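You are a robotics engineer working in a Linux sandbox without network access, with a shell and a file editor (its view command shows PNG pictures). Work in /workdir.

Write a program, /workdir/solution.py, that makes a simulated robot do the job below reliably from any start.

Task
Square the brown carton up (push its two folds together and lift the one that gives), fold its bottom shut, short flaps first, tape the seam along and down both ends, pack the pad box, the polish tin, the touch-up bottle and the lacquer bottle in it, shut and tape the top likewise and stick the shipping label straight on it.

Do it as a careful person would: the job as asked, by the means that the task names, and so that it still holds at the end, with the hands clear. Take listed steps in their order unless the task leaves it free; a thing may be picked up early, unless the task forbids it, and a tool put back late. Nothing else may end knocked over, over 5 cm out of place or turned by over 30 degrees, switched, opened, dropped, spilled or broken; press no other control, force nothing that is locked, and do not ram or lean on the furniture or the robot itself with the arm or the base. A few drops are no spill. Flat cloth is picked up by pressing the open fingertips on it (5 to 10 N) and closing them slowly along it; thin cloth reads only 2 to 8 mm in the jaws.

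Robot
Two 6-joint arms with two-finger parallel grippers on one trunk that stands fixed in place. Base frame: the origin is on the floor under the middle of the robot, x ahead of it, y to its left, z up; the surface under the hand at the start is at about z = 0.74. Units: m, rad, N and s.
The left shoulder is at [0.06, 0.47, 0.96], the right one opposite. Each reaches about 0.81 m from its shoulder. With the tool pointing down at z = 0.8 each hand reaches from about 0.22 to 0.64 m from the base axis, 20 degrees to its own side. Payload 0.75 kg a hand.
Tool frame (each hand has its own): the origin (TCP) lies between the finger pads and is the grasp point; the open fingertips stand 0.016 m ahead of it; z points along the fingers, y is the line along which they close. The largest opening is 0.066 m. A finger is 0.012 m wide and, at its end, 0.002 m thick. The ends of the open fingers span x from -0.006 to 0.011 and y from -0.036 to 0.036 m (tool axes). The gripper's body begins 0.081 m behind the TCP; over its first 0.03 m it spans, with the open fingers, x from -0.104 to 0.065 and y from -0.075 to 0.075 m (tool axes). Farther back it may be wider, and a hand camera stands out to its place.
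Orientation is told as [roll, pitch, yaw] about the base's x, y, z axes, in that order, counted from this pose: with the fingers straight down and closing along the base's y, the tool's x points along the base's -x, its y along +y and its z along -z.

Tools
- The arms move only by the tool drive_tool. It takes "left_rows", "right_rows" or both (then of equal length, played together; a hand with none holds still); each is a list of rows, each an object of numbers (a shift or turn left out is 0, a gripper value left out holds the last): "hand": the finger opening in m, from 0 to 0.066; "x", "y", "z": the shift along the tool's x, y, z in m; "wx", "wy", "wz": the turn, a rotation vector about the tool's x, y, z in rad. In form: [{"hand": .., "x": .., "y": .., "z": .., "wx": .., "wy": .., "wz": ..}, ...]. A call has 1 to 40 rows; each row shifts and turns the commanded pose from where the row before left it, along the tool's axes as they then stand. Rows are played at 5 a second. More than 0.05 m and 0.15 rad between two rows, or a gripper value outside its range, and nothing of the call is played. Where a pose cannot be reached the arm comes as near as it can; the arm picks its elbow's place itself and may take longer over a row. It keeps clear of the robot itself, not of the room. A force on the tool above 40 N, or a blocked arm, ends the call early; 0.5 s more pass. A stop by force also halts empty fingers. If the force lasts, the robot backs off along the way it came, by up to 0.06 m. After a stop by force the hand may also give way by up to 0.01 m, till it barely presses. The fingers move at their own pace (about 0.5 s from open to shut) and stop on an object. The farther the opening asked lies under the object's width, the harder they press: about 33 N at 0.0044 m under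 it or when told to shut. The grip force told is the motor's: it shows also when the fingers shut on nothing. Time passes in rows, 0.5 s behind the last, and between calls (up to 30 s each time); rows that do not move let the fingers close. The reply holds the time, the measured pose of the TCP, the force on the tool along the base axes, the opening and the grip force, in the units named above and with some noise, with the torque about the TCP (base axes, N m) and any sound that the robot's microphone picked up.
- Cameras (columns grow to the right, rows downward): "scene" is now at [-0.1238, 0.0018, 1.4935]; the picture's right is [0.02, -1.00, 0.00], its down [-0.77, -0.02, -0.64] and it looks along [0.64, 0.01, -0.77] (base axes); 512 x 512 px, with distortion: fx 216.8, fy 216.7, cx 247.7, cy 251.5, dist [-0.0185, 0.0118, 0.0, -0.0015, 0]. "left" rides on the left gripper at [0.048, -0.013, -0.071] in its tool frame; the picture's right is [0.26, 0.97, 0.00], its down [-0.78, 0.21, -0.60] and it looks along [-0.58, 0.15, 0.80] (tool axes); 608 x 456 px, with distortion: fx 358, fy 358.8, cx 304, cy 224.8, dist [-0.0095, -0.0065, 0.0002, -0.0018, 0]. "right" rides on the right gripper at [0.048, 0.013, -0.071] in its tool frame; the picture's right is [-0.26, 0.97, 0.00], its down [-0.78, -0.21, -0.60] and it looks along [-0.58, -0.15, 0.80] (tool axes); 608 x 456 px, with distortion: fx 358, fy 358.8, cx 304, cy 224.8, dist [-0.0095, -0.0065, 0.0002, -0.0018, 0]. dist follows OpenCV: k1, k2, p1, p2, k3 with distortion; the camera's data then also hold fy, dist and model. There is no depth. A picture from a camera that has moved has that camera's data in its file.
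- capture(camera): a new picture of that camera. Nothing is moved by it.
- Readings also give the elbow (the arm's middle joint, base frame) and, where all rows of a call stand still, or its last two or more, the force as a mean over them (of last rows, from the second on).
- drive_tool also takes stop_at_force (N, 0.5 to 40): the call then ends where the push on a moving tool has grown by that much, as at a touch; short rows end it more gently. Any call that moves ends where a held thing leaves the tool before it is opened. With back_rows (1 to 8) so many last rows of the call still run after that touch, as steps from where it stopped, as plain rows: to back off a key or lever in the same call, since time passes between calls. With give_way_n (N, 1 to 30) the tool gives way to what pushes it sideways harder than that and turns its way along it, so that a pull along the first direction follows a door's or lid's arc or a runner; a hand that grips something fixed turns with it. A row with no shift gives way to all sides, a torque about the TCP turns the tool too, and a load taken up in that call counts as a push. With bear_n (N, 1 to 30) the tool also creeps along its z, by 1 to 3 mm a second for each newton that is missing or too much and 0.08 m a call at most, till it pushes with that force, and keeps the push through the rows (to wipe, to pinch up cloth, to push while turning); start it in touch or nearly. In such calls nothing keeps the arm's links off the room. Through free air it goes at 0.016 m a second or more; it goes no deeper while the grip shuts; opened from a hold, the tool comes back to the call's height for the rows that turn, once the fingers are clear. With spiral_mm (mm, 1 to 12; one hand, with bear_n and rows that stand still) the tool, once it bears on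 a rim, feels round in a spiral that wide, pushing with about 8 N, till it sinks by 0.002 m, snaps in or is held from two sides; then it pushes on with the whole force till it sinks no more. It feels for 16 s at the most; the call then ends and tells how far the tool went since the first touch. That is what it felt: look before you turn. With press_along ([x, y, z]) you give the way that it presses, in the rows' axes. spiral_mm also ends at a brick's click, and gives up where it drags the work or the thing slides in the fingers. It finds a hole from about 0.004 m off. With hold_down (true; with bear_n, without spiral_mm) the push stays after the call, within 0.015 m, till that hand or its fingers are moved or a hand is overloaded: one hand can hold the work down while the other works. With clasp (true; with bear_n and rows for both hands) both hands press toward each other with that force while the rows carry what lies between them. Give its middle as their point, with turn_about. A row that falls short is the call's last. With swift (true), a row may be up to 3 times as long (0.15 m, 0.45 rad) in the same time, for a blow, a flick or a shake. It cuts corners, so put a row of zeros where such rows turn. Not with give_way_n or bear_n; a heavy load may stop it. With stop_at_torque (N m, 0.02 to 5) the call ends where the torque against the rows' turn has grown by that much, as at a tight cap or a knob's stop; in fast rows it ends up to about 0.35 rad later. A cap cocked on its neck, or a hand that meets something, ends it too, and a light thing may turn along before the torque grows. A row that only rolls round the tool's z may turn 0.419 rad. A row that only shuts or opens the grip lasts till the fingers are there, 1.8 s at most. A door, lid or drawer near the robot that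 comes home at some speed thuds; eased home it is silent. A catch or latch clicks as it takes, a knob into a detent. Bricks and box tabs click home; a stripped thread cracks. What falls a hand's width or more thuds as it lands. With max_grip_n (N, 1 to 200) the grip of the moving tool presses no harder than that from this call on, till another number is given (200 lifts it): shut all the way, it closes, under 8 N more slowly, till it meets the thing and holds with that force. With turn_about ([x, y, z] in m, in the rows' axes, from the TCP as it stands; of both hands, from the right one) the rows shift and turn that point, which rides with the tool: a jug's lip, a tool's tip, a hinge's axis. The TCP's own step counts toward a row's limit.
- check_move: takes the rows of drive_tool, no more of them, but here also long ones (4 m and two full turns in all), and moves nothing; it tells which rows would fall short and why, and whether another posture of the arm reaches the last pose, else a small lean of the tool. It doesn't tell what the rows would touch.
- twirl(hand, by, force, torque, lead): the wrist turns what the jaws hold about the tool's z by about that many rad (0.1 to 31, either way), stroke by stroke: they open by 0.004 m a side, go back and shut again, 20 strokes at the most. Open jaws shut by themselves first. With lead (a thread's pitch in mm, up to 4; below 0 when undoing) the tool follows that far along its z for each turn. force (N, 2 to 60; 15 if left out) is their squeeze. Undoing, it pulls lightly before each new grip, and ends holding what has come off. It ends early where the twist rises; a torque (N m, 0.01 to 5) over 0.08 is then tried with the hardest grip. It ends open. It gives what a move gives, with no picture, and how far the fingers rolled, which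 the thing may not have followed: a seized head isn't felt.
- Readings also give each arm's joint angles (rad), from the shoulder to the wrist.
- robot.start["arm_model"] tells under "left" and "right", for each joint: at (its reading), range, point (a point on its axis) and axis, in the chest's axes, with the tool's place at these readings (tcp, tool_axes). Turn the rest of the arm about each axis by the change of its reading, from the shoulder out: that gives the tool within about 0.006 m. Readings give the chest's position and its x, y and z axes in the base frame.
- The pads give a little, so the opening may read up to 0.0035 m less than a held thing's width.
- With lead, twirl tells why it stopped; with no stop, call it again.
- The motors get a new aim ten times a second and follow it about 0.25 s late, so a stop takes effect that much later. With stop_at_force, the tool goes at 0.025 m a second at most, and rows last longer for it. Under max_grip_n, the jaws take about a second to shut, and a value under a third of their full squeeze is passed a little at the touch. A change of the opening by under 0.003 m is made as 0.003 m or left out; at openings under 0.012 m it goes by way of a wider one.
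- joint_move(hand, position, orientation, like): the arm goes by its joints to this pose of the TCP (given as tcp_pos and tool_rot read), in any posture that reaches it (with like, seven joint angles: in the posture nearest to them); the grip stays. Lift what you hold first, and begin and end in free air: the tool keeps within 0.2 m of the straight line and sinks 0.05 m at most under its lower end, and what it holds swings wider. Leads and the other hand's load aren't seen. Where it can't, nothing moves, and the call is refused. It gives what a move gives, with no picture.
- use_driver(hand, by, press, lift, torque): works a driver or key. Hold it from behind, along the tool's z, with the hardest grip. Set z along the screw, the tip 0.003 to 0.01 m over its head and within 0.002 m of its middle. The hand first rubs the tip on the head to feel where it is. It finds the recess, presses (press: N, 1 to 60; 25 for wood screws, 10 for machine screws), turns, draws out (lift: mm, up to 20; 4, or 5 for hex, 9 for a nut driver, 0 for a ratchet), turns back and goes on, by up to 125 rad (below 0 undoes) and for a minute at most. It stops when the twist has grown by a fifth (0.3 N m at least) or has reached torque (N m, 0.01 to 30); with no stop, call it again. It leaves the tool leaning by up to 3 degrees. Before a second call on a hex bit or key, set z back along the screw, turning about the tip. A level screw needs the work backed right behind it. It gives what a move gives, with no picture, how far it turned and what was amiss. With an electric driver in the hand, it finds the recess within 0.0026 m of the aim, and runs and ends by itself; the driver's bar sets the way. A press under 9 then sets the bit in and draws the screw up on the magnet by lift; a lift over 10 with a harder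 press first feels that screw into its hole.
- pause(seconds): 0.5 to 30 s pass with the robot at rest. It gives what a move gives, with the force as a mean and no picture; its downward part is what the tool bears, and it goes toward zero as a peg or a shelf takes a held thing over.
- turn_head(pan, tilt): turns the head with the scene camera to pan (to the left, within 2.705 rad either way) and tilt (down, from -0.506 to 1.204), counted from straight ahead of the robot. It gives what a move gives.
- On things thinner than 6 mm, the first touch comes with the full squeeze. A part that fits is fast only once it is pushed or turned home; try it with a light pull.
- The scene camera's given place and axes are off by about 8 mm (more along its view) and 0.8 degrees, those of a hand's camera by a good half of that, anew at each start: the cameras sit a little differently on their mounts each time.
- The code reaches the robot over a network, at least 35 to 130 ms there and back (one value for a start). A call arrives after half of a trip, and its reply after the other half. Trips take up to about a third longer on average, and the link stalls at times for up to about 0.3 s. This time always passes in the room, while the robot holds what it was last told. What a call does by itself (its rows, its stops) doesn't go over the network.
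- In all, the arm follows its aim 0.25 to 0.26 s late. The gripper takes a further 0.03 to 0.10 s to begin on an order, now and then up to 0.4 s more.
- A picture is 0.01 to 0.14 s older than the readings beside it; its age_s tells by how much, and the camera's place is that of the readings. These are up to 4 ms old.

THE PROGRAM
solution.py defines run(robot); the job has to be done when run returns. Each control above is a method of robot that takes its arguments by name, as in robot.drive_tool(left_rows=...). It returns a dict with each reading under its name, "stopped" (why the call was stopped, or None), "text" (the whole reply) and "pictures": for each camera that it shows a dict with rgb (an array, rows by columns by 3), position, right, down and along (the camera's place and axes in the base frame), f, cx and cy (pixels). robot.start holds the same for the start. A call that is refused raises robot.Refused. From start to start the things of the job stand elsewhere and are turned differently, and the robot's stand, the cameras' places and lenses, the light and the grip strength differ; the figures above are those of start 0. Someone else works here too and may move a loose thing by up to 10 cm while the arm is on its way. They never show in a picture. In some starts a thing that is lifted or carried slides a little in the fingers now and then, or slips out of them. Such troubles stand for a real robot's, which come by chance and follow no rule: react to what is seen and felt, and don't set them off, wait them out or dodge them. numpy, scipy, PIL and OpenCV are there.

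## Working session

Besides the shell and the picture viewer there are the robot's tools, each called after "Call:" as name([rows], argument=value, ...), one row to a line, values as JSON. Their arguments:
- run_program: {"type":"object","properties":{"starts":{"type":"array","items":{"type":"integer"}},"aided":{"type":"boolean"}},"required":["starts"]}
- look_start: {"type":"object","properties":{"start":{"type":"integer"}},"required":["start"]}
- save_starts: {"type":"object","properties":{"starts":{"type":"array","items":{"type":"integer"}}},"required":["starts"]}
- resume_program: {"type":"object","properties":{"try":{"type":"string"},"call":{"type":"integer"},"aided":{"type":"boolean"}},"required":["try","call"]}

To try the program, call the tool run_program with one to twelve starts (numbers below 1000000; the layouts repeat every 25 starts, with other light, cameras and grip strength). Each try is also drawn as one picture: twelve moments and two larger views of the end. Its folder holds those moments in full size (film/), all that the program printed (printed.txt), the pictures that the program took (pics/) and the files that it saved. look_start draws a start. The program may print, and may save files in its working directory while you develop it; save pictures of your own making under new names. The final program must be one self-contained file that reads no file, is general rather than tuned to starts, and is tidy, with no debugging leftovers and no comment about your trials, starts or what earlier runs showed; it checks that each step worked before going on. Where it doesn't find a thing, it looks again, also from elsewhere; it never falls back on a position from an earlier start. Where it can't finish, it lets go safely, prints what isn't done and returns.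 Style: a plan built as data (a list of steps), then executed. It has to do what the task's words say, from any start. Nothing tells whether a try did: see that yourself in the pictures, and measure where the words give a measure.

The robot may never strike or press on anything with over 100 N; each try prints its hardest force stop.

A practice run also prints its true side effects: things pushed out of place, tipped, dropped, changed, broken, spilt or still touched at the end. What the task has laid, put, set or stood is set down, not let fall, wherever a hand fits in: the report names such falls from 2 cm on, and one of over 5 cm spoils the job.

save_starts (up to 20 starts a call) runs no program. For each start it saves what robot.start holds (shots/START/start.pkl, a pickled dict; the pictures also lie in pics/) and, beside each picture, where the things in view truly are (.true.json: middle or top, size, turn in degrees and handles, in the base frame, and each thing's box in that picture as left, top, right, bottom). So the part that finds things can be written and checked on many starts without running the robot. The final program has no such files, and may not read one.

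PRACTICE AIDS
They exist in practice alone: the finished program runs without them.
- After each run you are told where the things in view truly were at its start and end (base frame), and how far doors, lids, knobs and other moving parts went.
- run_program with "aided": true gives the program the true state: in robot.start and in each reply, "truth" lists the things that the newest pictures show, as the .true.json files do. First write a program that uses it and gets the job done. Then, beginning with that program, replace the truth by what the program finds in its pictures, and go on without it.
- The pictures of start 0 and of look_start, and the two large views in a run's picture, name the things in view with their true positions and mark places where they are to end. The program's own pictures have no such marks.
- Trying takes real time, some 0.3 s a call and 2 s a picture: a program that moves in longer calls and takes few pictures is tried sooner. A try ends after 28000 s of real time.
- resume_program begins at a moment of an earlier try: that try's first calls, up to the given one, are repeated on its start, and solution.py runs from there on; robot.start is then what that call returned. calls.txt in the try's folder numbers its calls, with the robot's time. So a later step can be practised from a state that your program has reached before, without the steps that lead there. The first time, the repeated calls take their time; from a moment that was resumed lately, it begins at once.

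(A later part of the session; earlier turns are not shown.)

```bash
cd /workdir && cat src/g_goods.py src/h_label.py src/i_plan.py
```

```text
# ---------------------------------------------------------------- the goods

SQUEEZE = 12
PARKING = [(0.5, -0.49), (0.41, -0.55), (0.5, -0.61), (0.41, -0.67), (0.59, -0.55), (0.5, -0.72)]

# A good's place in the carton: along and across the seam, the floor's height there, and how the hand holds it.
Berth = namedtuple('Berth', 'along across floor facing style')


def hold_on(good, facing, lean, offset=0.0, roll=0, skew=0):
    """The tool in a good's frame: its bulky side toward `facing`, its pads `offset` along from the middle."""
    R = yawed(facing + skew) @ turn_about((1, 0, 0), roll) @ leaning(vec(1, 0, 0), lean)
    height = min(good.spans[0][2][1] - 0.009, 0.054)
    return Frame(heading(facing) * offset + UP * height - R @ vec(TIP_MIDDLE, 0, TIP - 0.007), R)


def hold_styles(good):
    """The leans and slants that a good may be taken with, the plainest first."""
    leans = range(10, 61, 10)
    if is_round(good):
        styles = itertools.product(leans, (0,), (0, -8, 8), (0,))
    else:
        styles = itertools.product((0, *leans), (0, -0.015, -0.025), (0, -8, 8, -16, 16), (0, -10, 10, -20, 20))
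    return sorted(styles, key=lambda style: np.abs(style) @ (0.5, 800, 2.5, 2))


def descent(side, way, height, slant=0.0):
    """Ways that come down to this one, leaning away from the shoulder where the reach needs it.

    With a slant they come from behind the fingers, so that the hand's camera has the goal in view.
    """
    def most_leeway(tool):
        return max(map(leeway, joint_choices(side, tool)), default=-1)

    wanted, sideways = min(0.2, most_leeway(way) - 0.005), np.cross(way.p - SHOULDER[side], UP)
    ways, lean, back = [way], 0, UP - slant * way.R[:, 2] * (1, 1, 0)
    for rise in height * np.linspace(0, 1, 6 + int(height / 0.015))[1:] ** 1.3:
        while most_leeway(high := Way(way.p + back * rise, turn_about(sideways, lean) @ way.R)) < wanted and lean < 40:
            lean += 2
        ways.insert(0, high)
    return ways


def opening_for(good):
    return min(WIDE, np.ptp(good.spans[0][1]) + 0.026)


def ease_of(job, side, good, tool):
    """How well an arm can come down to a tool pose, by its leeway and its gap to other things; or None."""
    if max(map(leeway, joint_choices(side, tool)), default=-1) < 0.035:
        return None
    ways = descent(side, Way(*tool), 0.06, 1)
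    start, least = best_start(side, ways)
    if least < 0.03:
        return None
    track = trace(side, ways, start)
    gap = min(job.body.room(side, q, opening_for(good), [good.name])[1:-1].min() for q in track[::-4])
    q = track[-1]
    hand = job.body.arms[side].balls(q)[8:]
    if gap < 0.002 or abs(q[4]) < 0.15 or (hand[:, 2] - hand[:, 3]).min() < TABLE + 0.005:
        return None
    return 3 * min(least, 0.2) + 15 * min(gap, 0.03) - 0.08 * abs(q[5]) - 0.05 * abs(q[3])


def easiest(job, side, good, options):
    """Of these frames and holds for a good, the pair that an arm manages best; or None."""
    rated = [(ease, option) for option in options if (ease := ease_of(job, side, good, option[0] * option[1]))]
    return max(rated, key=lambda pair: pair[0])[1] if rated else None


def hold_for(job, side, good, frame, style):
    option = easiest(job, side, good, [(frame, hold_on(good, facing, *style))
                                       for facing in range(0, 360, 5 if is_round(good) else 180)])
    return option and option[1]


def plan_carry(job, side, good, goals):
    """A hold that an arm can take a good with, and the first of the lists of goals that it can then set it on; or None."""
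    for style in hold_styles(good):
        hold = hold_for(job, side, good, job.places[good.name], style)
        for frames in goals if hold else ():
            option = easiest(job, side, good, [(frame, hold) for frame in frames])
            if option:
                return good, side, hold, option[0]
    return None


def parking_goals(job, good):
    """The free places beside the right arm; the pad box is to point to the shoulder, so that it is easily taken again."""
    goals = []
    for x, y in PARKING:
        if all(norm(job.places[other.name].p[:2] - (x, y)) > 0.09 for other in GOODS if other is not good):
            outward = azimuth_of(vec(x, y, 0) - SHOULDER['right'])
            turns = range(0, 360, 15) if is_round(good) else (0, -20, 20, 180, 160, 200)
            goals.append([level(x, y, TABLE, outward + angle) for angle in turns])
    return goals


def relay_goals(job, good):
    """Places on the flat carton from where the right arm can take a good on."""
    spots = [job.carton * level(x, y, 4 * CARD + 0.0005, 0) for x, y in ((0.02, -0.12), (0.07, -0.15), (-0.03, -0.1))]
    goals = [[spot * level(0, 0, 0, angle) for angle in range(0, 360, 15)] for spot in spots]
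    return [[frame for frame in frames if is_round(good) or hold_for(job, 'right', good, frame, (30,))] for frames in goals]


def pick_good(job, good, side, hold):
    body, (length, width, height) = job.body, np.ptp(good.spans[0], axis=1)
    ways = descent(side, Way(*(job.places[good.name] * hold)), 0.06, 1)
    body.travel({side: [ways[0]._replace(opening=WIDE)] + ways[1:]})
    ways = descent(side, Way(*(confirm(job, good, side) * hold)), 0.06, 1)
    body.follow({side: [way._replace(opening=opening_for(good)) for way in ways[:4]]})
    body.settle(side)
    body.follow({side: ways[4:]})
    body.grip(side, 0.0, max_grip_n=SQUEEZE)
    body.wait(0.5)
    require(-0.007 < body.opening(side) - width < 0.012, f'the fingers missed the {good.name}')
    del body.things[good.name]
    job.held[side] = good, hold
    body.arms[side].load = Load(np.array([[*hold.local(UP * height / 2), norm((length, height)) / 2]]))
    body.arms[side].opening = width
    body.follow({side: descent(side, ways[-1], 0.05)[-2::-1]})


def set_good(job, side, frame, height, slant=1):
    """Sets down what a hand holds, from that height, and goes back up."""
    body, (good, hold) = job.body, job.held[side]
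    ways = descent(side, raised(Way(*(frame * hold)), 0.002), height)
    body.travel({side: ways}, step=0.025)
    middle = len(ways) // 3
    body.follow({side: ways[1:middle]})
    body.settle(side)
    require(body.opening(side) > 0.012, f'the {good.name} has slipped out')
    body.follow({side: ways[middle:]})
    body.arms[side].load = EMPTY
    body.grip(side, min(WIDE, body.opening(side) + 0.014), max_grip_n=200)
    del job.held[side]
    job.note(good, frame)
    body.follow({side: descent(side, ways[-1], height, slant)[-2::-1]})


def carry(job, good, side, hold, goal):
    if abs(job.body.arms[OTHER[side]].way.p[1]) < 0.35:
        job.body.rest(OTHER[side])
    pick_good(job, good, side, hold)
    set_good(job, side, goal, 0.06)
    job.body.grip(side, WIDE)
    confirm(job, good, side)


def is_parked(job, good):
    return job.places[good.name].p[1] < PARKING[0][1] + 0.03


def set_goods_aside(job, goods=GOODS):
    """Clears the middle of the table. What the right arm cannot reach, the left one hands on by way of the flat carton."""
    for good in goods:
        if good.name not in job.places:
            find(job, good)
    while waiting := [good for good in goods if not is_parked(job, good)]:
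        waiting.sort(key=lambda good: norm(job.places[good.name].p - SHOULDER['right']))
        plans = itertools.chain((plan_carry(job, 'right', good, parking_goals(job, good)) for good in waiting),
                                (plan_carry(job, 'left', good, relay_goals(job, good)) for good in waiting
                                 if job.opened == 2 and job.places[good.name].p[2] == TABLE))
        plan = next(filter(None, plans), None)
        require(plan, f'the {waiting[0].name} is out of reach')
        carry(job, *plan)


def pack(job, good, berth):
    """Stands a good on the carton's floor, clear of where the flaps will swing."""
    find(job, good)
    if not hold_for(job, 'right', good, job.places[good.name], berth.style):
        set_goods_aside(job, [good])
    hold = hold_for(job, 'right', good, job.places[good.name], berth.style)
    require(hold, f'the {good.name} is out of reach')
    look_at_standing(job)
    job.body.rest('left')
    box = job.carton
    goal = box * level(berth.along, berth.across, TABLE + berth.floor - box.p[2], berth.facing - azimuth_of(-hold.R[:, 0]))
    pick_good(job, good, 'right', hold)
    set_good(job, 'right', goal, 0.195, slant=0)
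    del job.body.things[good.name]
    if not measure(good, [job.eyes.peer('right', goal.at(*good.spot), -UP, 0.3)], goal, 0.02):
        strays = hunt(job, good, next(overviews(job)))
        require(not any(inspect(job, good, stray) for stray in strays[:2]), f'the {good.name} has fallen beside the carton')


# ---------------------------------------------------------------- the label

PINCH = 0.017 - LABEL_LENGTH / 2        # where along the label the fingertips hold it
LABEL_SPOT = level(0, -0.02, CARD, 180)  # its place on the lid: along the seam, and over the tape's edge


def pinch_pose(label, skew):
    """The left fingers over and under the label's near end, pitched down."""
    def pose(_, ahead, height, pitch, opening):
        axes = label.R @ yawed(skew)
        R = axes_from(axes[:, 0] * cos(pitch) - UP * sin(pitch), -axes[:, 1])
        return fingertips_at(label.at(PINCH + ahead, 0, height), R, opening=opening)
    return pose


def peeling_keys(pitch):
    return ([(-0.05, 0.03, pitch, 0.03), (-0.03, 0, pitch, 0.03)], [(-0.03, 0, pitch, 0.03), (0, 0, pitch, 0.03)],
            [(0, 0, pitch, 0), (-0.002, 0.02, pitch, 0), (0.01, 0.06, pitch, 0), (0, 0.13, pitch, 0)])


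def plan_pinch(job, label):
    """The flattest pitch and the least skew with which the left hand gets at the label."""
    for pitch, skew in sorted(itertools.product((25, 32, 39, 46), (0, -12, 12, -24, 24)), key=lambda o: o[0] + abs(o[1])):
        ways = ways_through('left', pinch_pose(label, skew), sum(peeling_keys(pitch), []))
        start, least = best_start('left', ways)
        if least > 0.08 and all(job.body.room('left', q, 0.03, [LABEL.name]).min() > 0.008
                                for q in trace('left', ways, start)[::6]):
            return pitch, skew
    raise Failure('the label is out of reach')


def peel_label(job):
    """Takes the label off its feeder; returns the pitch and skew of the pinch."""
    body, label = job.body, find(job, LABEL)
    pitch, skew = plan_pinch(job, label)
    pose, (near, pinch, peel) = pinch_pose(label, skew), peeling_keys(pitch)
    body.approach(['left'], pose, near, pinch, peel)
    body.sweep(['left'], pose, near)
    body.settle('left')
    body.sweep(['left'], pose, pinch, step=0.005)
    body.grip('left', 0.0)
    body.wait(0.5)
    hold = label.inverse * body.tool('left')
    job.held['left'] = LABEL, hold
    body.arms['left'].load = Load(np.array([[*hold.local(ZERO), 0.055]]))
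    body.sweep(['left'], pose, peel, step=0.004)
    return pitch, skew


def measure_label(job):
    """How the label in the left hand is shifted and turned from where it was meant to be."""
    meant, pinch = job.body.tool('left') * job.held['left'][1].inverse, Frame(vec(PINCH, 0, 0), np.eye(3))
    views = [job.eyes.peer('right', meant.p, vec(0.3, 0.6, -1), 0.27), job.eyes.snap('scene')]

    def model(values):
        drooping = pinch * Frame(ZERO, turn_about((0, 1, 0), values[3])) * pinch.inverse
        return placed(meant * drooping * level(*values[:2], 0, values[2]), label_shape()), [view.frame for view in views]

    result = fit(views, model, (0, 0, 0, 7), (0.004, 0.004, 8, 8), (0.012, 0.006, 0.003, 0.002))
    require(result.support > 0.35, 'the label has not come along')
    return level(*result.values[:2], 0, result.values[2])


def smoothing_pose(spot):
    """The right hand's fingertips on the label where it lies."""
    def pose(_, along, height, push):
        return fingertips_at(spot.at(along, 0, height), leaning(-spot.R[:, 0], 30), TIP_FRONT, 0.04, -UP * push)
    return pose


def lay_label(job, pitch, skew):
    """Lays the label on the lid, far end first; the right hand holds that down while the left lets go, then smooths it."""
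    body, spot, pitch = job.body, job.carton * LABEL_SPOT, pitch + 10
    near = [(0.018, 0.1, pitch, 0), (0.018, 0.06, pitch, 0)]
    lay = [near[-1], (0.018, 0.048, pitch, 0), (0.009, 0.035, pitch, 0), (0.004, 0.02, pitch, 0), (0.001, 0.008, pitch, 0)]
    leave = [(0.001, 0.008, pitch, 0.008), (-0.03, 0.012, pitch, 0.008), (-0.06, 0.05, pitch, 0.008)]
    hold = [(0.035, 0.05, 0), (0.035, 0.012, 0), (0.035, 0, 0), (0.035, 0, 8)]
    approach_carton(job, pinch_pose(spot, skew), near, lay, leave, sides=['left'])
    pinch, smooth = pinch_pose(spot * measure_label(job).inverse, skew), smoothing_pose(spot)
    body.sweep(['left'], pinch, near)
    body.settle('left')
    body.sweep(['left'], pinch, lay, step=0.004)
    body.arms['left'].load = EMPTY
    body.approach(['right'], smooth, hold)
    body.sweep(['right'], smooth, hold, step=0.005)
    body.grip('left', 0.008)
    del job.held['left']
    body.sweep(['left'], pinch, leave, step=0.004)
    body.rest('left')
    presses = hold[-1:]
    for before, along in itertools.pairwise(np.linspace(0.035, -0.04, 6)):
        presses += [(before, 0, 0), (before, 0.012, 0), (along, 0.012, 0), (along, 0, 0), (along, 0, 10), (along, 0, 10)]
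    body.sweep(['right'], smooth, presses + [(-0.04, 0, 0), (-0.04, 0.05, 0)])


def stick_label(job):
    slide_box(job, LABEL_SITE, 0.015, 8)
    job.body.rest('right')
    lay_label(job, *peel_label(job))
    look_at_standing(job)
    spot = job.carton * LABEL_SPOT
    found = measure(LABEL._replace(shape=label_shape()), watch(job, spot.p), spot, 0.03, range(-30, 31, 5))
    require(found and abs(wrap(found.yaw - spot.yaw)) < 8, 'the label does not lie straight on the lid')


# ---------------------------------------------------------------- the plan

Step = namedtuple('Step', 'text action arguments tries', defaults=((), 3))


def clear_hands(job):
    job.body.rest(*SIDES)


def shutting(end, site):
    return [Step(f"fold the {end}'s short flaps", fold_short_flaps),
            Step(f"fold the {end}'s long flaps", fold_long_flaps),
            Step(f'tape the {end}', tape_seam, (site,))]


PLAN = [
    Step('find the carton and calibrate on it', calibrate),
    Step('find the other things', survey),
    Step('set the goods aside', set_goods_aside, tries=6),
    Step('draw the carton to the middle', drag_carton),
    Step('square the carton up', square_carton, tries=4),
    Step('stand it up', stand_carton_up),
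    Step("spread the bottom's long flaps", flare_long_flaps, (BOTTOM_SITE,)),
    *shutting('bottom', BOTTOM_SITE),
    Step('turn it over', turn_box_over),
    Step("spread the top's long flaps", flare_long_flaps, (TOP_SITE,)),
    Step('pack the pad box', pack, (PAD_BOX, Berth(0.038, 0, 0.0075, 0, (15, -0.02)))),
    Step('pack the polish tin', pack, (TIN, Berth(-0.036, 0, 0.0075, 0, (-5,)))),
    Step('pack the touch-up bottle', pack, (TOUCH_UP, Berth(-0.004, 0.043, 0.005, 90, (15,)))),
    Step('pack the lacquer bottle', pack, (LACQUER, Berth(-0.004, -0.043, 0.005, -90, (5,)))),
    *shutting('top', TOP_SITE),
    Step('stick the label on', stick_label),
    Step('take the hands away', clear_hands),
]


def let_go(job):
    """Takes both hands off whatever they touch, and puts down what they hold."""
    body = job.body
    for side, (thing, _) in list(job.held.items()):
        if body.opening(side) < 0.008:
            del job.held[side]
            job.places.pop(thing.name, None)
            body.arms[side].load = EMPTY
    for side, arm in body.arms.items():
        if not arm.aim_known:
            body.anchor(side)
        if side not in job.held and body.opening(side) > 0.008:
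            body.grip(side, min(WIDE, body.opening(side) + 0.012), max_grip_n=200)
    ways = {side: arm.way for side, arm in body.arms.items() if body.room(side, arm.q)[:-1].min() < 0.02}
    if ways:
        body.glide(ways)
        body.glide({side: way._replace(p=way.p + UP * 0.02 - way.R[:, 2] * 0.03) for side, way in ways.items()}, step=0.008)
    for side, (thing, _) in list(job.held.items()):
        if thing is GUN:
            body.rest('right')
            put_gun_back(job)
        else:
            set_good(job, side, job.places[thing.name], 0.06)


def carry_out(job, step):
    """Tries a step till it works; tells whether it did."""
    for _ in range(step.tries):
        try:
            step.action(job, *step.arguments)
            return True
        except (Failure, job.body.robot.Refused) as trouble:
            print(f'Trying to {step.text}: {trouble}.')
        try:
            let_go(job)
        except (Failure, job.body.robot.Refused) as trouble:
            print(f'Letting go: {trouble}.')
    return False


def run(robot):
    job = Job(robot)
    for number, step in enumerate(PLAN):
        if not carry_out(job, step):
            print('Not done:', '; '.join(later.text for later in PLAN[number:]))
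            return
    print('The carton is packed, taped and labelled.')
```

```bash
cd /workdir && cat dev/hook.py dev/exp.py mk.sh dev/sim.py dev/mont.py
```

```text
# ======== dev only
import pickle, glob, time, traceback, sys, io
np.set_printoptions(suppress=True, linewidth=200, precision=3)
LOGF = [None]; JOB = [None]; LASTFIT = [None]; WATCH = []
def log(*a):
    if LOGF[0] is None: LOGF[0] = open('log.txt', 'w')
    print(*a, file=LOGF[0], flush=True)
def short(n): return n.replace('brown carton', 'c').replace(' ', '_')
def caller(k=2, n=2):
    f, o = sys._getframe(k), []
    while f and len(o) < n:
        if f.f_code.co_name not in ('g', 'call', 'play', 'follow', 'take', 'snap', '<listcomp>', '<genexpr>'): o.append(f.f_code.co_name)
        f = f.f_back
    return '<'.join(o)
class Proxy:
    def __init__(s, robot, n=0):
        s._r = robot; s.start = robot.start; s.Refused = robot.Refused; s.n = n; s.T = {}; s.ncap = 0; s.last = robot.start; s.seen = {}; s.note(robot.start, '')
    def note(s, r, name):
        if not r.get('truth'): return
        s.T = {short(x['name']): x for x in r['truth']}
        for k, x in s.T.items():
            if 'centre' in x and 'yaw' in x:
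                o = s.seen.get(k); held = JOB[0] and any(short(t.name) in k for t, _ in JOB[0].held.values())
                if o and not held and not o[2] and (norm(vec(*o[0]['centre']) - x['centre']) > .004 or abs(o[0].get('tilt', 0) - x.get('tilt', 0)) > 8) and (k != 'c' or 'sweep' not in caller(3, 1)):
                    log('   MOVED #%d-%d' % (o[1], s.n), k, o[0]['centre'], o[0]['yaw'], '->', x['centre'], x['yaw'], 'tilt', x.get('tilt'), caller(3, 3))
                s.seen[k] = x, s.n, held
    def __getattr__(s, name):
        if name.startswith('_'): raise AttributeError(name)
        f = getattr(s._r, name)
        def call(**k):
            r = f(**k); s.n += 1; s.note(r, name)
            if name == 'capture':
                c = k['camera']; pickle.dump(dict(cam=c, tag=caller(2, 2), n=s.n, pic=r['pictures'][c], rep={a: v for a, v in s.last.items() if a not in ('pictures', 'text', 'truth')}, truth=r.get('truth')), open('cap%03d.pkl' % s.ncap, 'wb')); s.ncap += 1
            else:
                s.last = r
                for l in r['text'].split('\n'):
                    if l and not l.startswith(('left_', 'right_', 'time:', 'chest ', 'head pan', 'left joints allow', 'right joints allow', 'stops so far', 'truth')): log('   > #%d' % s.n, l[:200], '|', caller(2, 2))
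            return r
        return call
def mm(v): return '(%s)' % ' '.join('%d' % round(x * 1000) for x in v)
def carton_truth():
    t = JOB[0].body.robot.T; o = sorted('%s=%d' % (''.join(w[0] for w in n.replace('back', 'k').split('_')[1:3]), x['now']) for n, x in t.items() if 'now' in x and (abs(x['now']) > 1.5 or 'wall' in n) and 'back_wall' not in n and 'right_wall' not in n)
    if 'c_left_wall' in t and 'c_right_wall' in t and t['c_left_wall']['now'] > 45: o.append('mid' + mm((vec(*t['c_left_wall']['centre']) + t['c_right_wall']['centre']) / 2))
    if 'c' in t: o.append('c%s y%d t%d' % (mm(t['c']['centre']), t['c']['yaw'], t['c']['tilt']))
    return ' '.join(o)
def thing_truth(name):
    x = next((x for k, x in JOB[0].body.robot.T.items() if k.endswith(short(name))), None)
    if not x: return None
    if 'gun' in name: return level(*x['centre'], x['yaw']) * level(.1415, -.0505, 0, 0), x['tilt']
    return level(*x['centre'][:2], x['foot_top_z'][0], x['yaw'] + 90 * ('label' in name)), x['tilt']
def stamp(): r = JOB[0].body.robot; return '#%d c%d' % (r.n, r.ncap)
def _wrap(name):
    f = getattr(Body, name)
    def g(self, *a, **k):
        try: return f(self, *a, **k)
        finally:
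            if JOB[0] is not None:
                for c in WATCH: self.robot.capture(camera=c)
                log('  ', stamp(), caller(2, 1), ','.join('%.3g' % v for v in a[2][-1]) if name == 'sweep' else 'wait', carton_truth(), '| miss', *[mm(self.miss(s)) for s in SIDES], 'op', mm([self.opening(s) for s in SIDES]), roller_truth())
    setattr(Body, name, g)
_wrap('sweep'); _wrap('wait')
_fit = fit
def fit(views, model, guess, *a, **k):
    r = _fit(views, model, guess, *a, **k); who = caller(2, 1)
    LASTFIT[0] = r
    if who != 'measure' and JOB[0]: log('   fit', stamp(), who, 'sup %.2f seen %d' % (r.support, r.seen), r.values[:9])
    return r
_measure = measure
def measure(thing, views, guess, *a, **k):
    r = _measure(thing, views, guess, *a, **k); t = thing_truth(thing.name); f = LASTFIT[0]
    log('   meas', stamp(), caller(2, 2), thing.name, 'sup %.2f seen %d' % (f.support, f.seen), r and '%s y%d' % (mm(r.p), r.yaw), t and ('err %s y%.1f' % (mm(r.p - t[0].p), 0 if is_round(thing) else wrap(r.yaw - t[0].yaw, 180)) if r else 'guess off %s' % mm(guess.p - t[0].p)), t and 'tilt %d' % t[1])
    return r
_hunt = hunt
def hunt(job, thing, views):
    r = _hunt(job, thing, views); t = thing_truth(thing.name)
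    log('   hunt', stamp(), thing.name, *['%s y%d' % (mm(f.p[:2]), f.yaw) for f in r[:3]], '| true', t and '%s y%d' % (mm(t[0].p), t[0].yaw)); return r
_look = look_at_carton
def look_at_carton(job, *a):
    r = None
    try: r = _look(job, *a); return r
    finally: log('   LOOK', stamp(), mm(job.carton.p), 'y%.1f' % job.carton.yaw, None if r is None else np.round(r).astype(int), '| true', carton_truth())
_carry = carry
def carry(job, good, side, hold, goal):
    log('   carry', good.name, side, 'lean %d' % np.degrees(np.arccos(-hold.R[2, 2])), mm(job.places[good.name].p), '->', mm(goal.p)); _carry(job, good, side, hold, goal)
_let_go = let_go
def let_go(job):
    log('   LET GO', stamp(), 't=%d' % job.body.reply['time']); _let_go(job)
_print = print
class P_(pickle.Pickler):
    def persistent_id(s, o):
        if isinstance(o, Thing): return next(k for k, v in globals().items() if v is o)
        if (isinstance(o, type) or callable(o)) and getattr(o, '__name__', None) in globals() and globals()[o.__name__] is o: return o.__name__
class U_(pickle.Unpickler):
    def persistent_load(s, n): return globals()[n]
def save(job, text):
    r = job.body.robot; job.body.robot = None; rep = job.body.reply; job.body.reply = {k: v for k, v in rep.items() if k != 'pictures'}
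    with open('state_%04d_%d.pkl' % (r.n, round(rep['left_tcp_pos'][0] * 1e4) * 100000 + round(abs(rep['right_tcp_pos'][1]) * 1e4)), 'wb') as f: P_(f).dump((job, text))
    job.body.robot = r; job.body.reply = rep
def load(robot, path):
    job, text = U_(open(path, 'rb')).load(); job.body.robot = Proxy(robot, int(path.split('state_')[1][:4])); return job, text
def carry_on(job, steps):
    for step in steps:
        save(job, step.text); log('##', step.text, stamp(), 't=%d' % job.body.reply['time'])
        def action(job, *a):
            try: step.action(job, *a)
            except (Failure, job.body.robot.Refused) as f:
                log('   FAIL', stamp(), f, '@', '>'.join(x.name for x in traceback.extract_tb(sys.exc_info()[2])[1:] if x.name not in ('g', 'require', 'call'))); raise
        if not carry_out(job, step._replace(action=action, tries=min(step.tries, TRIES))):
            print('Not done:', step.text); return False
        if step.text == UNTIL: break
    save(job, 'end'); log('## end', stamp(), 't=%d' % job.body.reply['time']); return True
def begin(robot):
    if RESUME is None: job, text = Job(Proxy(robot)), PLAN[0].text
    else: job, text = load(robot, glob.glob('/workdir/runs/%03d_start*/state_%04d_*.pkl' % RESUME if len(RESUME) == 2 else '/workdir/runs/%03d_start%d/state_%04d_*.pkl' % RESUME)[0])
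    JOB[0] = job; return job, text
def run(robot):
    job, text = begin(robot); texts = [s.text for s in PLAN]
    if carry_on(job, PLAN[texts.index(FROM or text):]): print('done')
RESUME = None; FROM = None; UNTIL = None; TRIES = 9
def stepwise(n_rows, cams=()):
    """split sweeps of the named callers into short pieces, with logs"""
    play = Body.play
    def g(self, tracks, **k):
        L = max(map(len, tracks.values()))
        if not any(w in caller(2, 3) for w in SPLIT): return play(self, tracks, **k)
        for i in range(0, L, n_rows):
            play(self, {s: t[i:i + n_rows] for s, t in tracks.items()}, **k)
            for c in cams: self.robot.capture(camera=c)
            log('     .', stamp(), i, EXTRA[0]())
    Body.play = g
SPLIT = []; EXTRA = [lambda: carton_truth() + ' | ' + ' '.join(mm(JOB[0].body.miss(s)) for s in SIDES)]
def true_box():
    t = JOB[0].body.robot.seen; T = JOB[0].body.robot.T; job = JOB[0]
    if 'c_left_wall' in T and 'c_right_wall' in T:
        a, b = vec(*T['c_left_wall']['centre']), vec(*T['c_right_wall']['centre']); yaw = job.carton.yaw + wrap(azimuth_of(a - b) - job.carton.yaw, 180)
        job.true_box = level(*((a + b) / 2)[:2], job.carton.p[2], yaw)
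    return getattr(job, 'true_box', None)
def roller_truth():
    job = JOB[0]; t = job.body.robot.T.get('red_tape_gun'); box = true_box()
    if not t or not box or 'left' not in job.held or job.held['left'][0] is not GUN or 'handles' not in t: return ''
    mine = job.body.tool('left') * job.held['left'][1].inverse
    def res(v):
        g = nudged(mine, v); return np.r_[(g.at(-.1415, .0505, 0) - t['centre']) / .0005, (g.at(-.2345, .0335, 0) - t['handles'][0]) / .0005, (np.degrees(np.arccos(g.R[2, 2])) - t['tilt']) / .5, v[:3] / .05]
    g = nudged(mine, least_squares(res, np.zeros(6)).x); L = box.inverse * g
    return 'ROLLER %s pitch %d roll %d yaw %d | mine %s' % (mm(L.p - UP * CARD), np.degrees(np.arctan2(-L.R[2, 0], -L.R[0, 0])), np.degrees(np.arcsin(L.R[2, 2])), np.degrees(np.arcsin(L.R[0, 2])), mm(job.carton.local(mine.p) - UP * CARD))
LAGS = []
_take = Body.take
def take(self, reply):
    _take(self, reply)
    for s, a in self.arms.items():
        if a.aim_known:
            aim = joints_near(s, a.aim, a.q - a.offset)
            if aim is not None: LAGS.append(dict(n=self.robot.n, side=s, who=caller(2, 2), aim=aim, read=a.read_joints(reply), q=a.q - a.offset, slack=a.slack.copy(), trim=a.trim.copy(), force=a.force, mass=a.load.mass, w=weight_torques(posture(s, a.q))))
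Body.take = take
_save = save
def save(job, text): _save(job, text); pickle.dump(LAGS, open('lags.pkl', 'wb'))
TRIES = 2
#!/bin/sh
cd /workdir
if [ "$1" = final ]; then cat src/*.py > solution.py; else cat src/*.py dev/hook.py dev/exp.py > solution.py; fi
python -m py_compile solution.py && echo built
# offline logic test: fake kinematic robot, vision replaced by the truth; reports failures and least gaps per step
import glob,sys,pickle,time,traceback
for f in sorted(glob.glob('/workdir/src/*.py')): exec(compile(open(f).read(),f,'exec'))
exec(open('/workdir/dev/lay.py').read().split("if __name__")[0])
s_=open('/workdir/dev/off.py').read(); exec(s_[s_.index('class Fake'):])
np.set_printoptions(suppress=True,linewidth=200,precision=3)
LEAF=pickle.load(open('/workdir/dev/leaf.pkl','rb'))
def simulate(n):
    o=lay(n); F=Fake(startof(n)); job=Job(F); b=job.body; out=[]
    T={g.name:level(*o[g.name]['centre'][:2],TABLE,o[g.name]['yaw']) for g in GOODS}
    x=o.get('red tape gun',dict(centre=[.474,.363,.769],yaw=9)); T[GUN.name]=level(*x['centre'],x['yaw'])*level(.1415,-.0505,0,0)
    x=o['shipping label']; T['label']=level(*x['centre'],x['yaw']+90)
    yaw=o['brown carton inside']['yaw']+90; p=vec(*o['brown carton back wall']['centre'])+heading(yaw+90)*.14; T['carton']=level(p[0],p[1],TABLE,yaw)
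    G=globals(); G.update(ORIG)
    class V: frame=None
    Eyes.snap=lambda s,c:V(); Eyes.calibrate=lambda s,v,sh,f:(f,.9)
    G['hunt']=lambda job,th,v:[T[th.name]]
    G['measure']=lambda th,v,g,*a:T[th.name] if norm(T[th.name].p-g.p)<.03 else g
    def lac(job,shape_for,gs,sp): watch(job,job.carton.place(corners_of(shape_for(*gs[0])).mean(0))); return vec(*gs[0])
    G['look_at_carton']=lac
    G['fit']=lambda v,m,g,*a:Fit(vec(*g),.9,100,0)
    def sg(job,side,frame,h,**k): T[job.held[side][0].name]=frame; ORIG['set_good'](job,side,frame,h,**k); F.held[side]=0
    G['set_good']=sg
    def pg(job,good,side,hold): F.held[side]=good.spans[0][1][1]*2; ORIG['pick_good'](job,good,side,hold)
    G['pick_good']=pg
    def ca(job,good,side,hold,goal): info.append('%s:%s%d'%(good.name[:3],side[0],np.degrees(np.arccos(-hold.R[2,2])))); ORIG['carry'](job,good,side,hold,goal)
    G['carry']=ca
    def tg(job): F.held['left']=.02; ORIG['take_gun'](job); F.held['left']=0
    G['take_gun']=tg
    def pp(job,l): r=ORIG['plan_pinch'](job,l); info.append('pinch%d/%d'%r); return r
    G['plan_pinch']=pp
    class S(list):
        def __contains__(s,x): return True
    b.sounds=S(); worst={}; info=[]
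    leaf=block(level(*LEAF[n][0],LEAF[n][1])*Frame(ZERO,turn_about((0,1,0),27)),(0,.01),(-.21,.21),(0,.297)) if n not in (5,6,13) else block(Frame(vec(.7,0,.74),turn_about((0,1,0),27)),(0,.01),(-.3,.3),(0,.297))
    play=Body.play
    def spy(tracks,**k):
        L=max(map(len,tracks.values())); fn=sys._getframe(2).f_code.co_name
        for i in range(0,L,2):
            balls={s:b.arms[s].balls(*((tracks[s][min(i,len(tracks[s])-1)][:2]) if s in tracks else ())) for s in SIDES}
            names=['deck','foot','foot','post','leaf']+[k for k,bs in b.things.items() if k not in('carton','backdrop','unknown') for _ in bs]; blocks=FIXTURES[1:]+[leaf]+[x for k,bs in b.things.items() if k not in('carton','backdrop','unknown') for x in bs]
            for s in tracks:
                for nm,g in list(zip(names,gaps_to_blocks(balls[s],blocks)))+[('arm',gap_between(*balls.values()))]:
                    if nm=='foot' or (nm=='label' and b.arms[s].load.balls.size==4) or (nm in (x.name for x in GOODS) and fn in('pick_good','set_good','carry')) or (nm==GUN.name and fn in('take_gun','put_gun_back','glide')) or (nm=='label' and fn=='peel_label'): continue
                    key=(cur[0],s[0],nm[:6])
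                    if g<worst.get(key,LIM): worst[key]=g
        play(b,tracks,**k)
    b.play=spy; cur=['']; t0=time.time()
    for i,st in enumerate(PLAN):
        cur[0]='%d%s'%(i,st.action.__name__[:10])
        try: st.action(job,*st.arguments)
        except Failure as f:
            out.append('FAIL %s: %s @%s'%(cur[0],f,'>'.join('%s:%d'%(x.name,x.lineno) for x in traceback.extract_tb(sys.exc_info()[2])[1:-1]))); break
    return '%2d t=%d cpu=%d %s %s | %s'%(n,F.t,time.time()-t0,' '.join(info),' '.join(out),' '.join('%s/%s/%s=%d'%(*k,v*1e3) for k,v in worst.items()))
LIM=.004
ORIG={k:globals()[k] for k in('set_good','pick_good','carry','take_gun','plan_pinch')}
if __name__=='__main__':
    from multiprocessing import Pool
    with Pool(2,maxtasksperchild=1) as p:
        for r in p.imap(simulate,[int(a) for a in sys.argv[1:]] or range(25)): print(r,flush=True)
import sys,pickle,glob,cv2,numpy as np
a=sys.argv[1].split(':')
run=glob.glob('/workdir/runs/%03d_start%s'%(int(a[0]),a[1] if len(a)>1 else '*'))[0]
sc=float(sys.argv[2]); cols=int(sys.argv[3])
fs=sorted(glob.glob(run+'/cap*.pkl'))
idx=[int(a) for a in sys.argv[4:]] or range(len(fs))
ims=[]
for i in idx:
    d=pickle.load(open(fs[i],'rb')); im=np.ascontiguousarray(d['pic']['rgb'][:,:,::-1])
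    if d['cam']!='scene': im=cv2.rotate(im,cv2.ROTATE_180)
    else: im=cv2.resize(im[130:358,96:400],(608,456),interpolation=cv2.INTER_CUBIC)
    im=cv2.resize(im,None,fx=sc,fy=sc,interpolation=cv2.INTER_AREA if sc<1 else cv2.INTER_CUBIC)
    cv2.putText(im,'%d %s %s'%(i,d['cam'][0],d['tag']),(4,14),0,0.45,(0,255,255),1); ims.append(im)
while len(ims)%cols: ims.append(ims[0]*0)
cv2.imwrite('/tmp/m.png',np.vstack([np.hstack(ims[i:i+cols]) for i in range(0,len(ims),cols)]))
```

```bash
cd /workdir && grep -v "meas \|hunt \|   > " runs/075_start3/log.txt | sed -n '/stand it up/,$p' | cut -c1-220 | head -70
```

```text
## stand it up #257 c72 t=490
   fit #261 c75 look_at_carton sup 0.91 seen 516 [-0.    -0.     0.107 92.408]
   LOOK #261 c75 (368 -57 740) y0.5 [92] | true lw=92 mid(366 -53 814) c(367 -56 742) y-89 t0
   fit #265 c78 approach_carton sup 0.80 seen 298 [-0.002  0.     1.082]
   #266 c78 roll_box 0.368,-0.0544,0.93,90.5,10,0,5 lw=89 mid(367 -54 903) c(367 -54 831) y-89 t0 | miss (1 0 -2) (1 1 1) op (66 66) 
   #267 c78 roll_box 0.387,-0.04,0.93,90,100,0,5 lw=86 mid(358 -40 928) c(287 -39 928) y-88 t90 | miss (-2 -2 -4) (3 -2 -1) op (66 66) 
   #268 c78 roll_box 0.387,-0.04,0.89,90,100,0.035,0 lw=87 mid(360 -39 861) c(287 -38 861) y-89 t90 | miss (0 0 1) (1 0 3) op (66 66) 
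   fit #272 c81 look_at_carton sup 0.91 seen 682 [-0.001 -0.001  1.056 87.432  0.041  0.3    1.38   0.931]
   LOOK #272 c81 (361 -41 912) y91.1 [87  0  0  1  1] | true lw=87 mid(360 -39 861) c(287 -38 861) y-89 t90
## spread the bottom's long flaps #272 c81 t=521
   fit #276 c84 look_at_carton sup 0.91 seen 672 [ 0.    -0.    -0.023 87.416 -0.035  0.211  1.568  0.763]
   LOOK #276 c84 (361 -41 912) y91.0 [87  0  0  2  1] | true lw=87 mid(360 -39 861) c(287 -38 861) y-89 t90
   fit #280 c87 approach_carton sup 0.87 seen 369 [-0.    -0.001  0.017]
   #281 c87 slide_box 0.345,0.015,0.911,41,0.03,0.05 lw=88 mid(341 13 861) c(295 68 861) y-138 t90 | miss (1 0 0) (1 1 2) op (57 57) 
   fit #285 c90 look_at_carton sup 0.83 seen 715 [ 0.002 -0.001  0.348 88.773  1.482  0.317 -0.212  1.642]
   LOOK #285 c90 (344 12 912) y41.3 [89  1  0  0  2] | true lw=88 mid(341 13 861) c(295 68 861) y-138 t90
   fit #290 c93 approach_carton sup 0.77 seen 368 [-0.     0.001  0.592]
   #291 c93 bend_flaps 1.64,0.055,0.02,0 lw=88 mid(341 13 861) c(295 68 861) y-138 t90 | miss (1 0 3) (2 1 6) op (66 66) 
   #295 c93 bend_flaps -75,0.041,0,6 fb=-82 ft=2 kb=-83 lw=86 mid(338 16 861) c(292 72 861) y-137 t90 | miss (-2 1 -4) (4 -4 -2) op (66 66) 
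   #296 c93 bend_flaps wait fb=-82 ft=2 kb=-84 lw=86 mid(338 16 861) c(292 72 861) y-137 t90 | miss (-2 1 -4) (4 -4 -3) op (66 66) 
   #297 c93 bend_flaps -30,0.085,0.04,0 fb=-45 kb=-46 lw=86 mid(338 16 861) c(292 72 861) y-137 t90 | miss (-2 0 -6) (1 0 3) op (66 66) 
   fit #301 c96 look_at_carton sup 0.82 seen 858 [ -0.     -0.001   1.017  86.893   1.997 -46.027  -0.107 -45.865]
   LOOK #301 c96 (340 15 912) y42.4 [ 87   2 -46   0 -46] | true fb=-45 kb=-46 lw=86 mid(338 16 861) c(292 72 861) y-137 t90
## fold the bottom's short flaps #301 c96 t=567
   fit #305 c99 look_at_carton sup 0.79 seen 844 [ -0.     -0.      0.108  86.869   1.675 -46.111  -0.078 -45.224]
   LOOK #305 c99 (340 14 912) y42.5 [ 87   2 -46   0 -45] | true fb=-45 kb=-46 lw=86 mid(338 16 861) c(292 72 861) y-137 t90
   fit #309 c102 approach_carton sup 0.79 seen 521 [-0.     0.001 -0.341]
   #310 c102 bend_flaps 0,0.06,0.008,0 fb=-45 kb=-46 lw=86 mid(338 16 861) c(292 72 861) y-137 t90 | miss (1 1 2) (-1 1 2) op (0 0) 
   #314 c102 bend_flaps 149,0.047,0,6 fb=-97 kb=-46 lb=-5 lw=60 rb=8 mid(359 42 861) c(290 62 861) y-77 t90 | miss (4 0 21) (12 12 39) op (0 0) 
   #315 c102 bend_flaps wait fb=-109 kb=-46 lb=-7 lw=60 rb=6 mid(359 42 861) c(289 61 861) y-77 t90 | miss (6 2 21) (10 10 37) op (0 0) 
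   #316 c102 bend_flaps 0,0.07,0.03,0 fb=-65 kb=-46 lw=60 mid(362 44 861) c(293 63 861) y-77 t90 | miss (0 -1 1) (2 1 1) op (0 0) 
   fit #320 c105 look_at_carton sup 0.06 seen 718 [ -0.001   0.001  -0.472  84.709  90.    -33.016  90.    -43.724]
   fit #320 c105 look_at_carton sup 0.74 seen 722 [ -0.005  -0.001  11.902  61.112 100.642 -64.065  88.315 -42.599]
   LOOK #320 c105 (362 42 912) y102.4 [ 61 101 -64  88 -43] | true fb=-65 kb=-46 lw=60 mid(362 44 861) c(293 63 861) y-77 t90
   FAIL #320 c105 the short flaps do not stay down @ fold_short_flaps
   LET GO #320 c105 t=628
   fit #326 c108 look_at_carton sup 0.72 seen 667 [ -0.     -0.     -0.034  60.894 108.045 -63.926  86.58  -43.669]
   LOOK #326 c108 (363 41 912) y102.3 [ 61 108 -64  87 -44] | true fb=-65 kb=-46 lw=60 mid(362 44 861) c(293 63 861) y-77 t90
   fit #330 c111 approach_carton sup 0.82 seen 398 [0.001 0.    0.049]
   #331 c111 bend_flaps 0,0.06,0.008,0 fb=-65 kb=-46 lw=60 mid(362 44 861) c(293 63 861) y-77 t90 | miss (1 1 -1) (3 0 1) op (0 0) 
   #335 c111 bend_flaps 149,0.047,0,6 fb=-64 kb=-46 lw=71 rb=-2 mid(389 -8 863) c(338 -59 865) y-27 t92 | miss (6 -11 35) (11 -13 -1) op (0 0) 
   MOVED #335-336 c [0.338, -0.059, 0.865] -27.0 -> [0.339, -0.06, 0.869] -30.0 tilt 93 wait<bend_flaps<fold_short_flaps
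   #336 c111 bend_flaps wait fb=-64 kb=-46 lw=74 rb=-1 mid(389 -9 865) c(339 -60 869) y-30 t93 | miss (10 -6 34) (11 -14 3) op (0 0) 
   #337 c111 bend_flaps 0,0.07,0.03,0 fb=-64 kb=-46 lw=74 mid(384 -18 861) c(334 -68 861) y-30 t90 | miss (-1 -1 2) (-1 0 0) op (0 0) 
   fit #341 c114 look_at_carton sup 0.10 seen 633 [ -0.005   0.008  -1.04   61.556  90.596 -50.817  88.377 -22.427]
   fit #341 c114 look_at_carton sup 0.74 seen 631 [ -0.014  -0.002  -0.928  73.943  86.844 -65.892  70.823 -44.82 ]
   fit #345 c117 look_at_carton sup 0.63 seen 690 [ -0.      0.     -0.061  74.285  85.628 -64.509  65.19  -45.059]
   fit #345 c117 look_at_carton sup 0.62 seen 703 [ -0.015   0.004  -0.064  74.288 108.045 -64.421  82.504 -45.119]
   fit #345 c117 look_at_carton sup 0.60 seen 707 [  0.015  -0.004  -0.073  74.35   85.617 -64.329  86.299 -45.065]
   fit #345 c117 look_at_carton sup 0.26 seen 638 [ -0.003  -0.001  11.297  82.546  95.827  -0.843  89.877 -23.841]
   fit #345 c117 look_at_carton sup 0.24 seen 563 [-0.003 -0.001  2.888 82.451 90.    34.381 90.792 38.404]
   fit #345 c117 look_at_carton sup 0.23 seen 605 [-0.003 -0.001  3.532 82.398 90.    88.641 90.089 79.006]
   LOOK #345 c117 (387 -19 912) y149.4 [ 74  86 -65  65 -45] | true fb=-64 kb=-46 lw=74 mid(384 -18 861) c(334 -68 861) y-30 t90
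   FAIL #345 c117 the short flaps do not stay down @ fold_short_flaps
   LET GO #345 c117 t=696
```

```bash
cd /workdir && python dev/mont.py 75:3 0.75 3 96 97 98 99 100 101 102 103 104 && ls runs/075_start3 | head -20; ls runs/075_start3/film
```

```text
calls.txt
cap000.pkl
cap001.pkl
cap002.pkl
cap003.pkl
cap004.pkl
cap005.pkl
cap006.pkl
cap007.pkl
cap008.pkl
cap009.pkl
cap010.pkl
cap011.pkl
cap012.pkl
cap013.pkl
cap014.pkl
cap015.pkl
cap016.pkl
cap017.pkl
cap018.pkl
00_0s.png
01_44s.png
02_83s.png
03_147s.png
04_243s.png
05_374s.png
06_426s.png
07_522s.png
08_547s.png
09_618s.png
10_640s.png
11_701s.png
```

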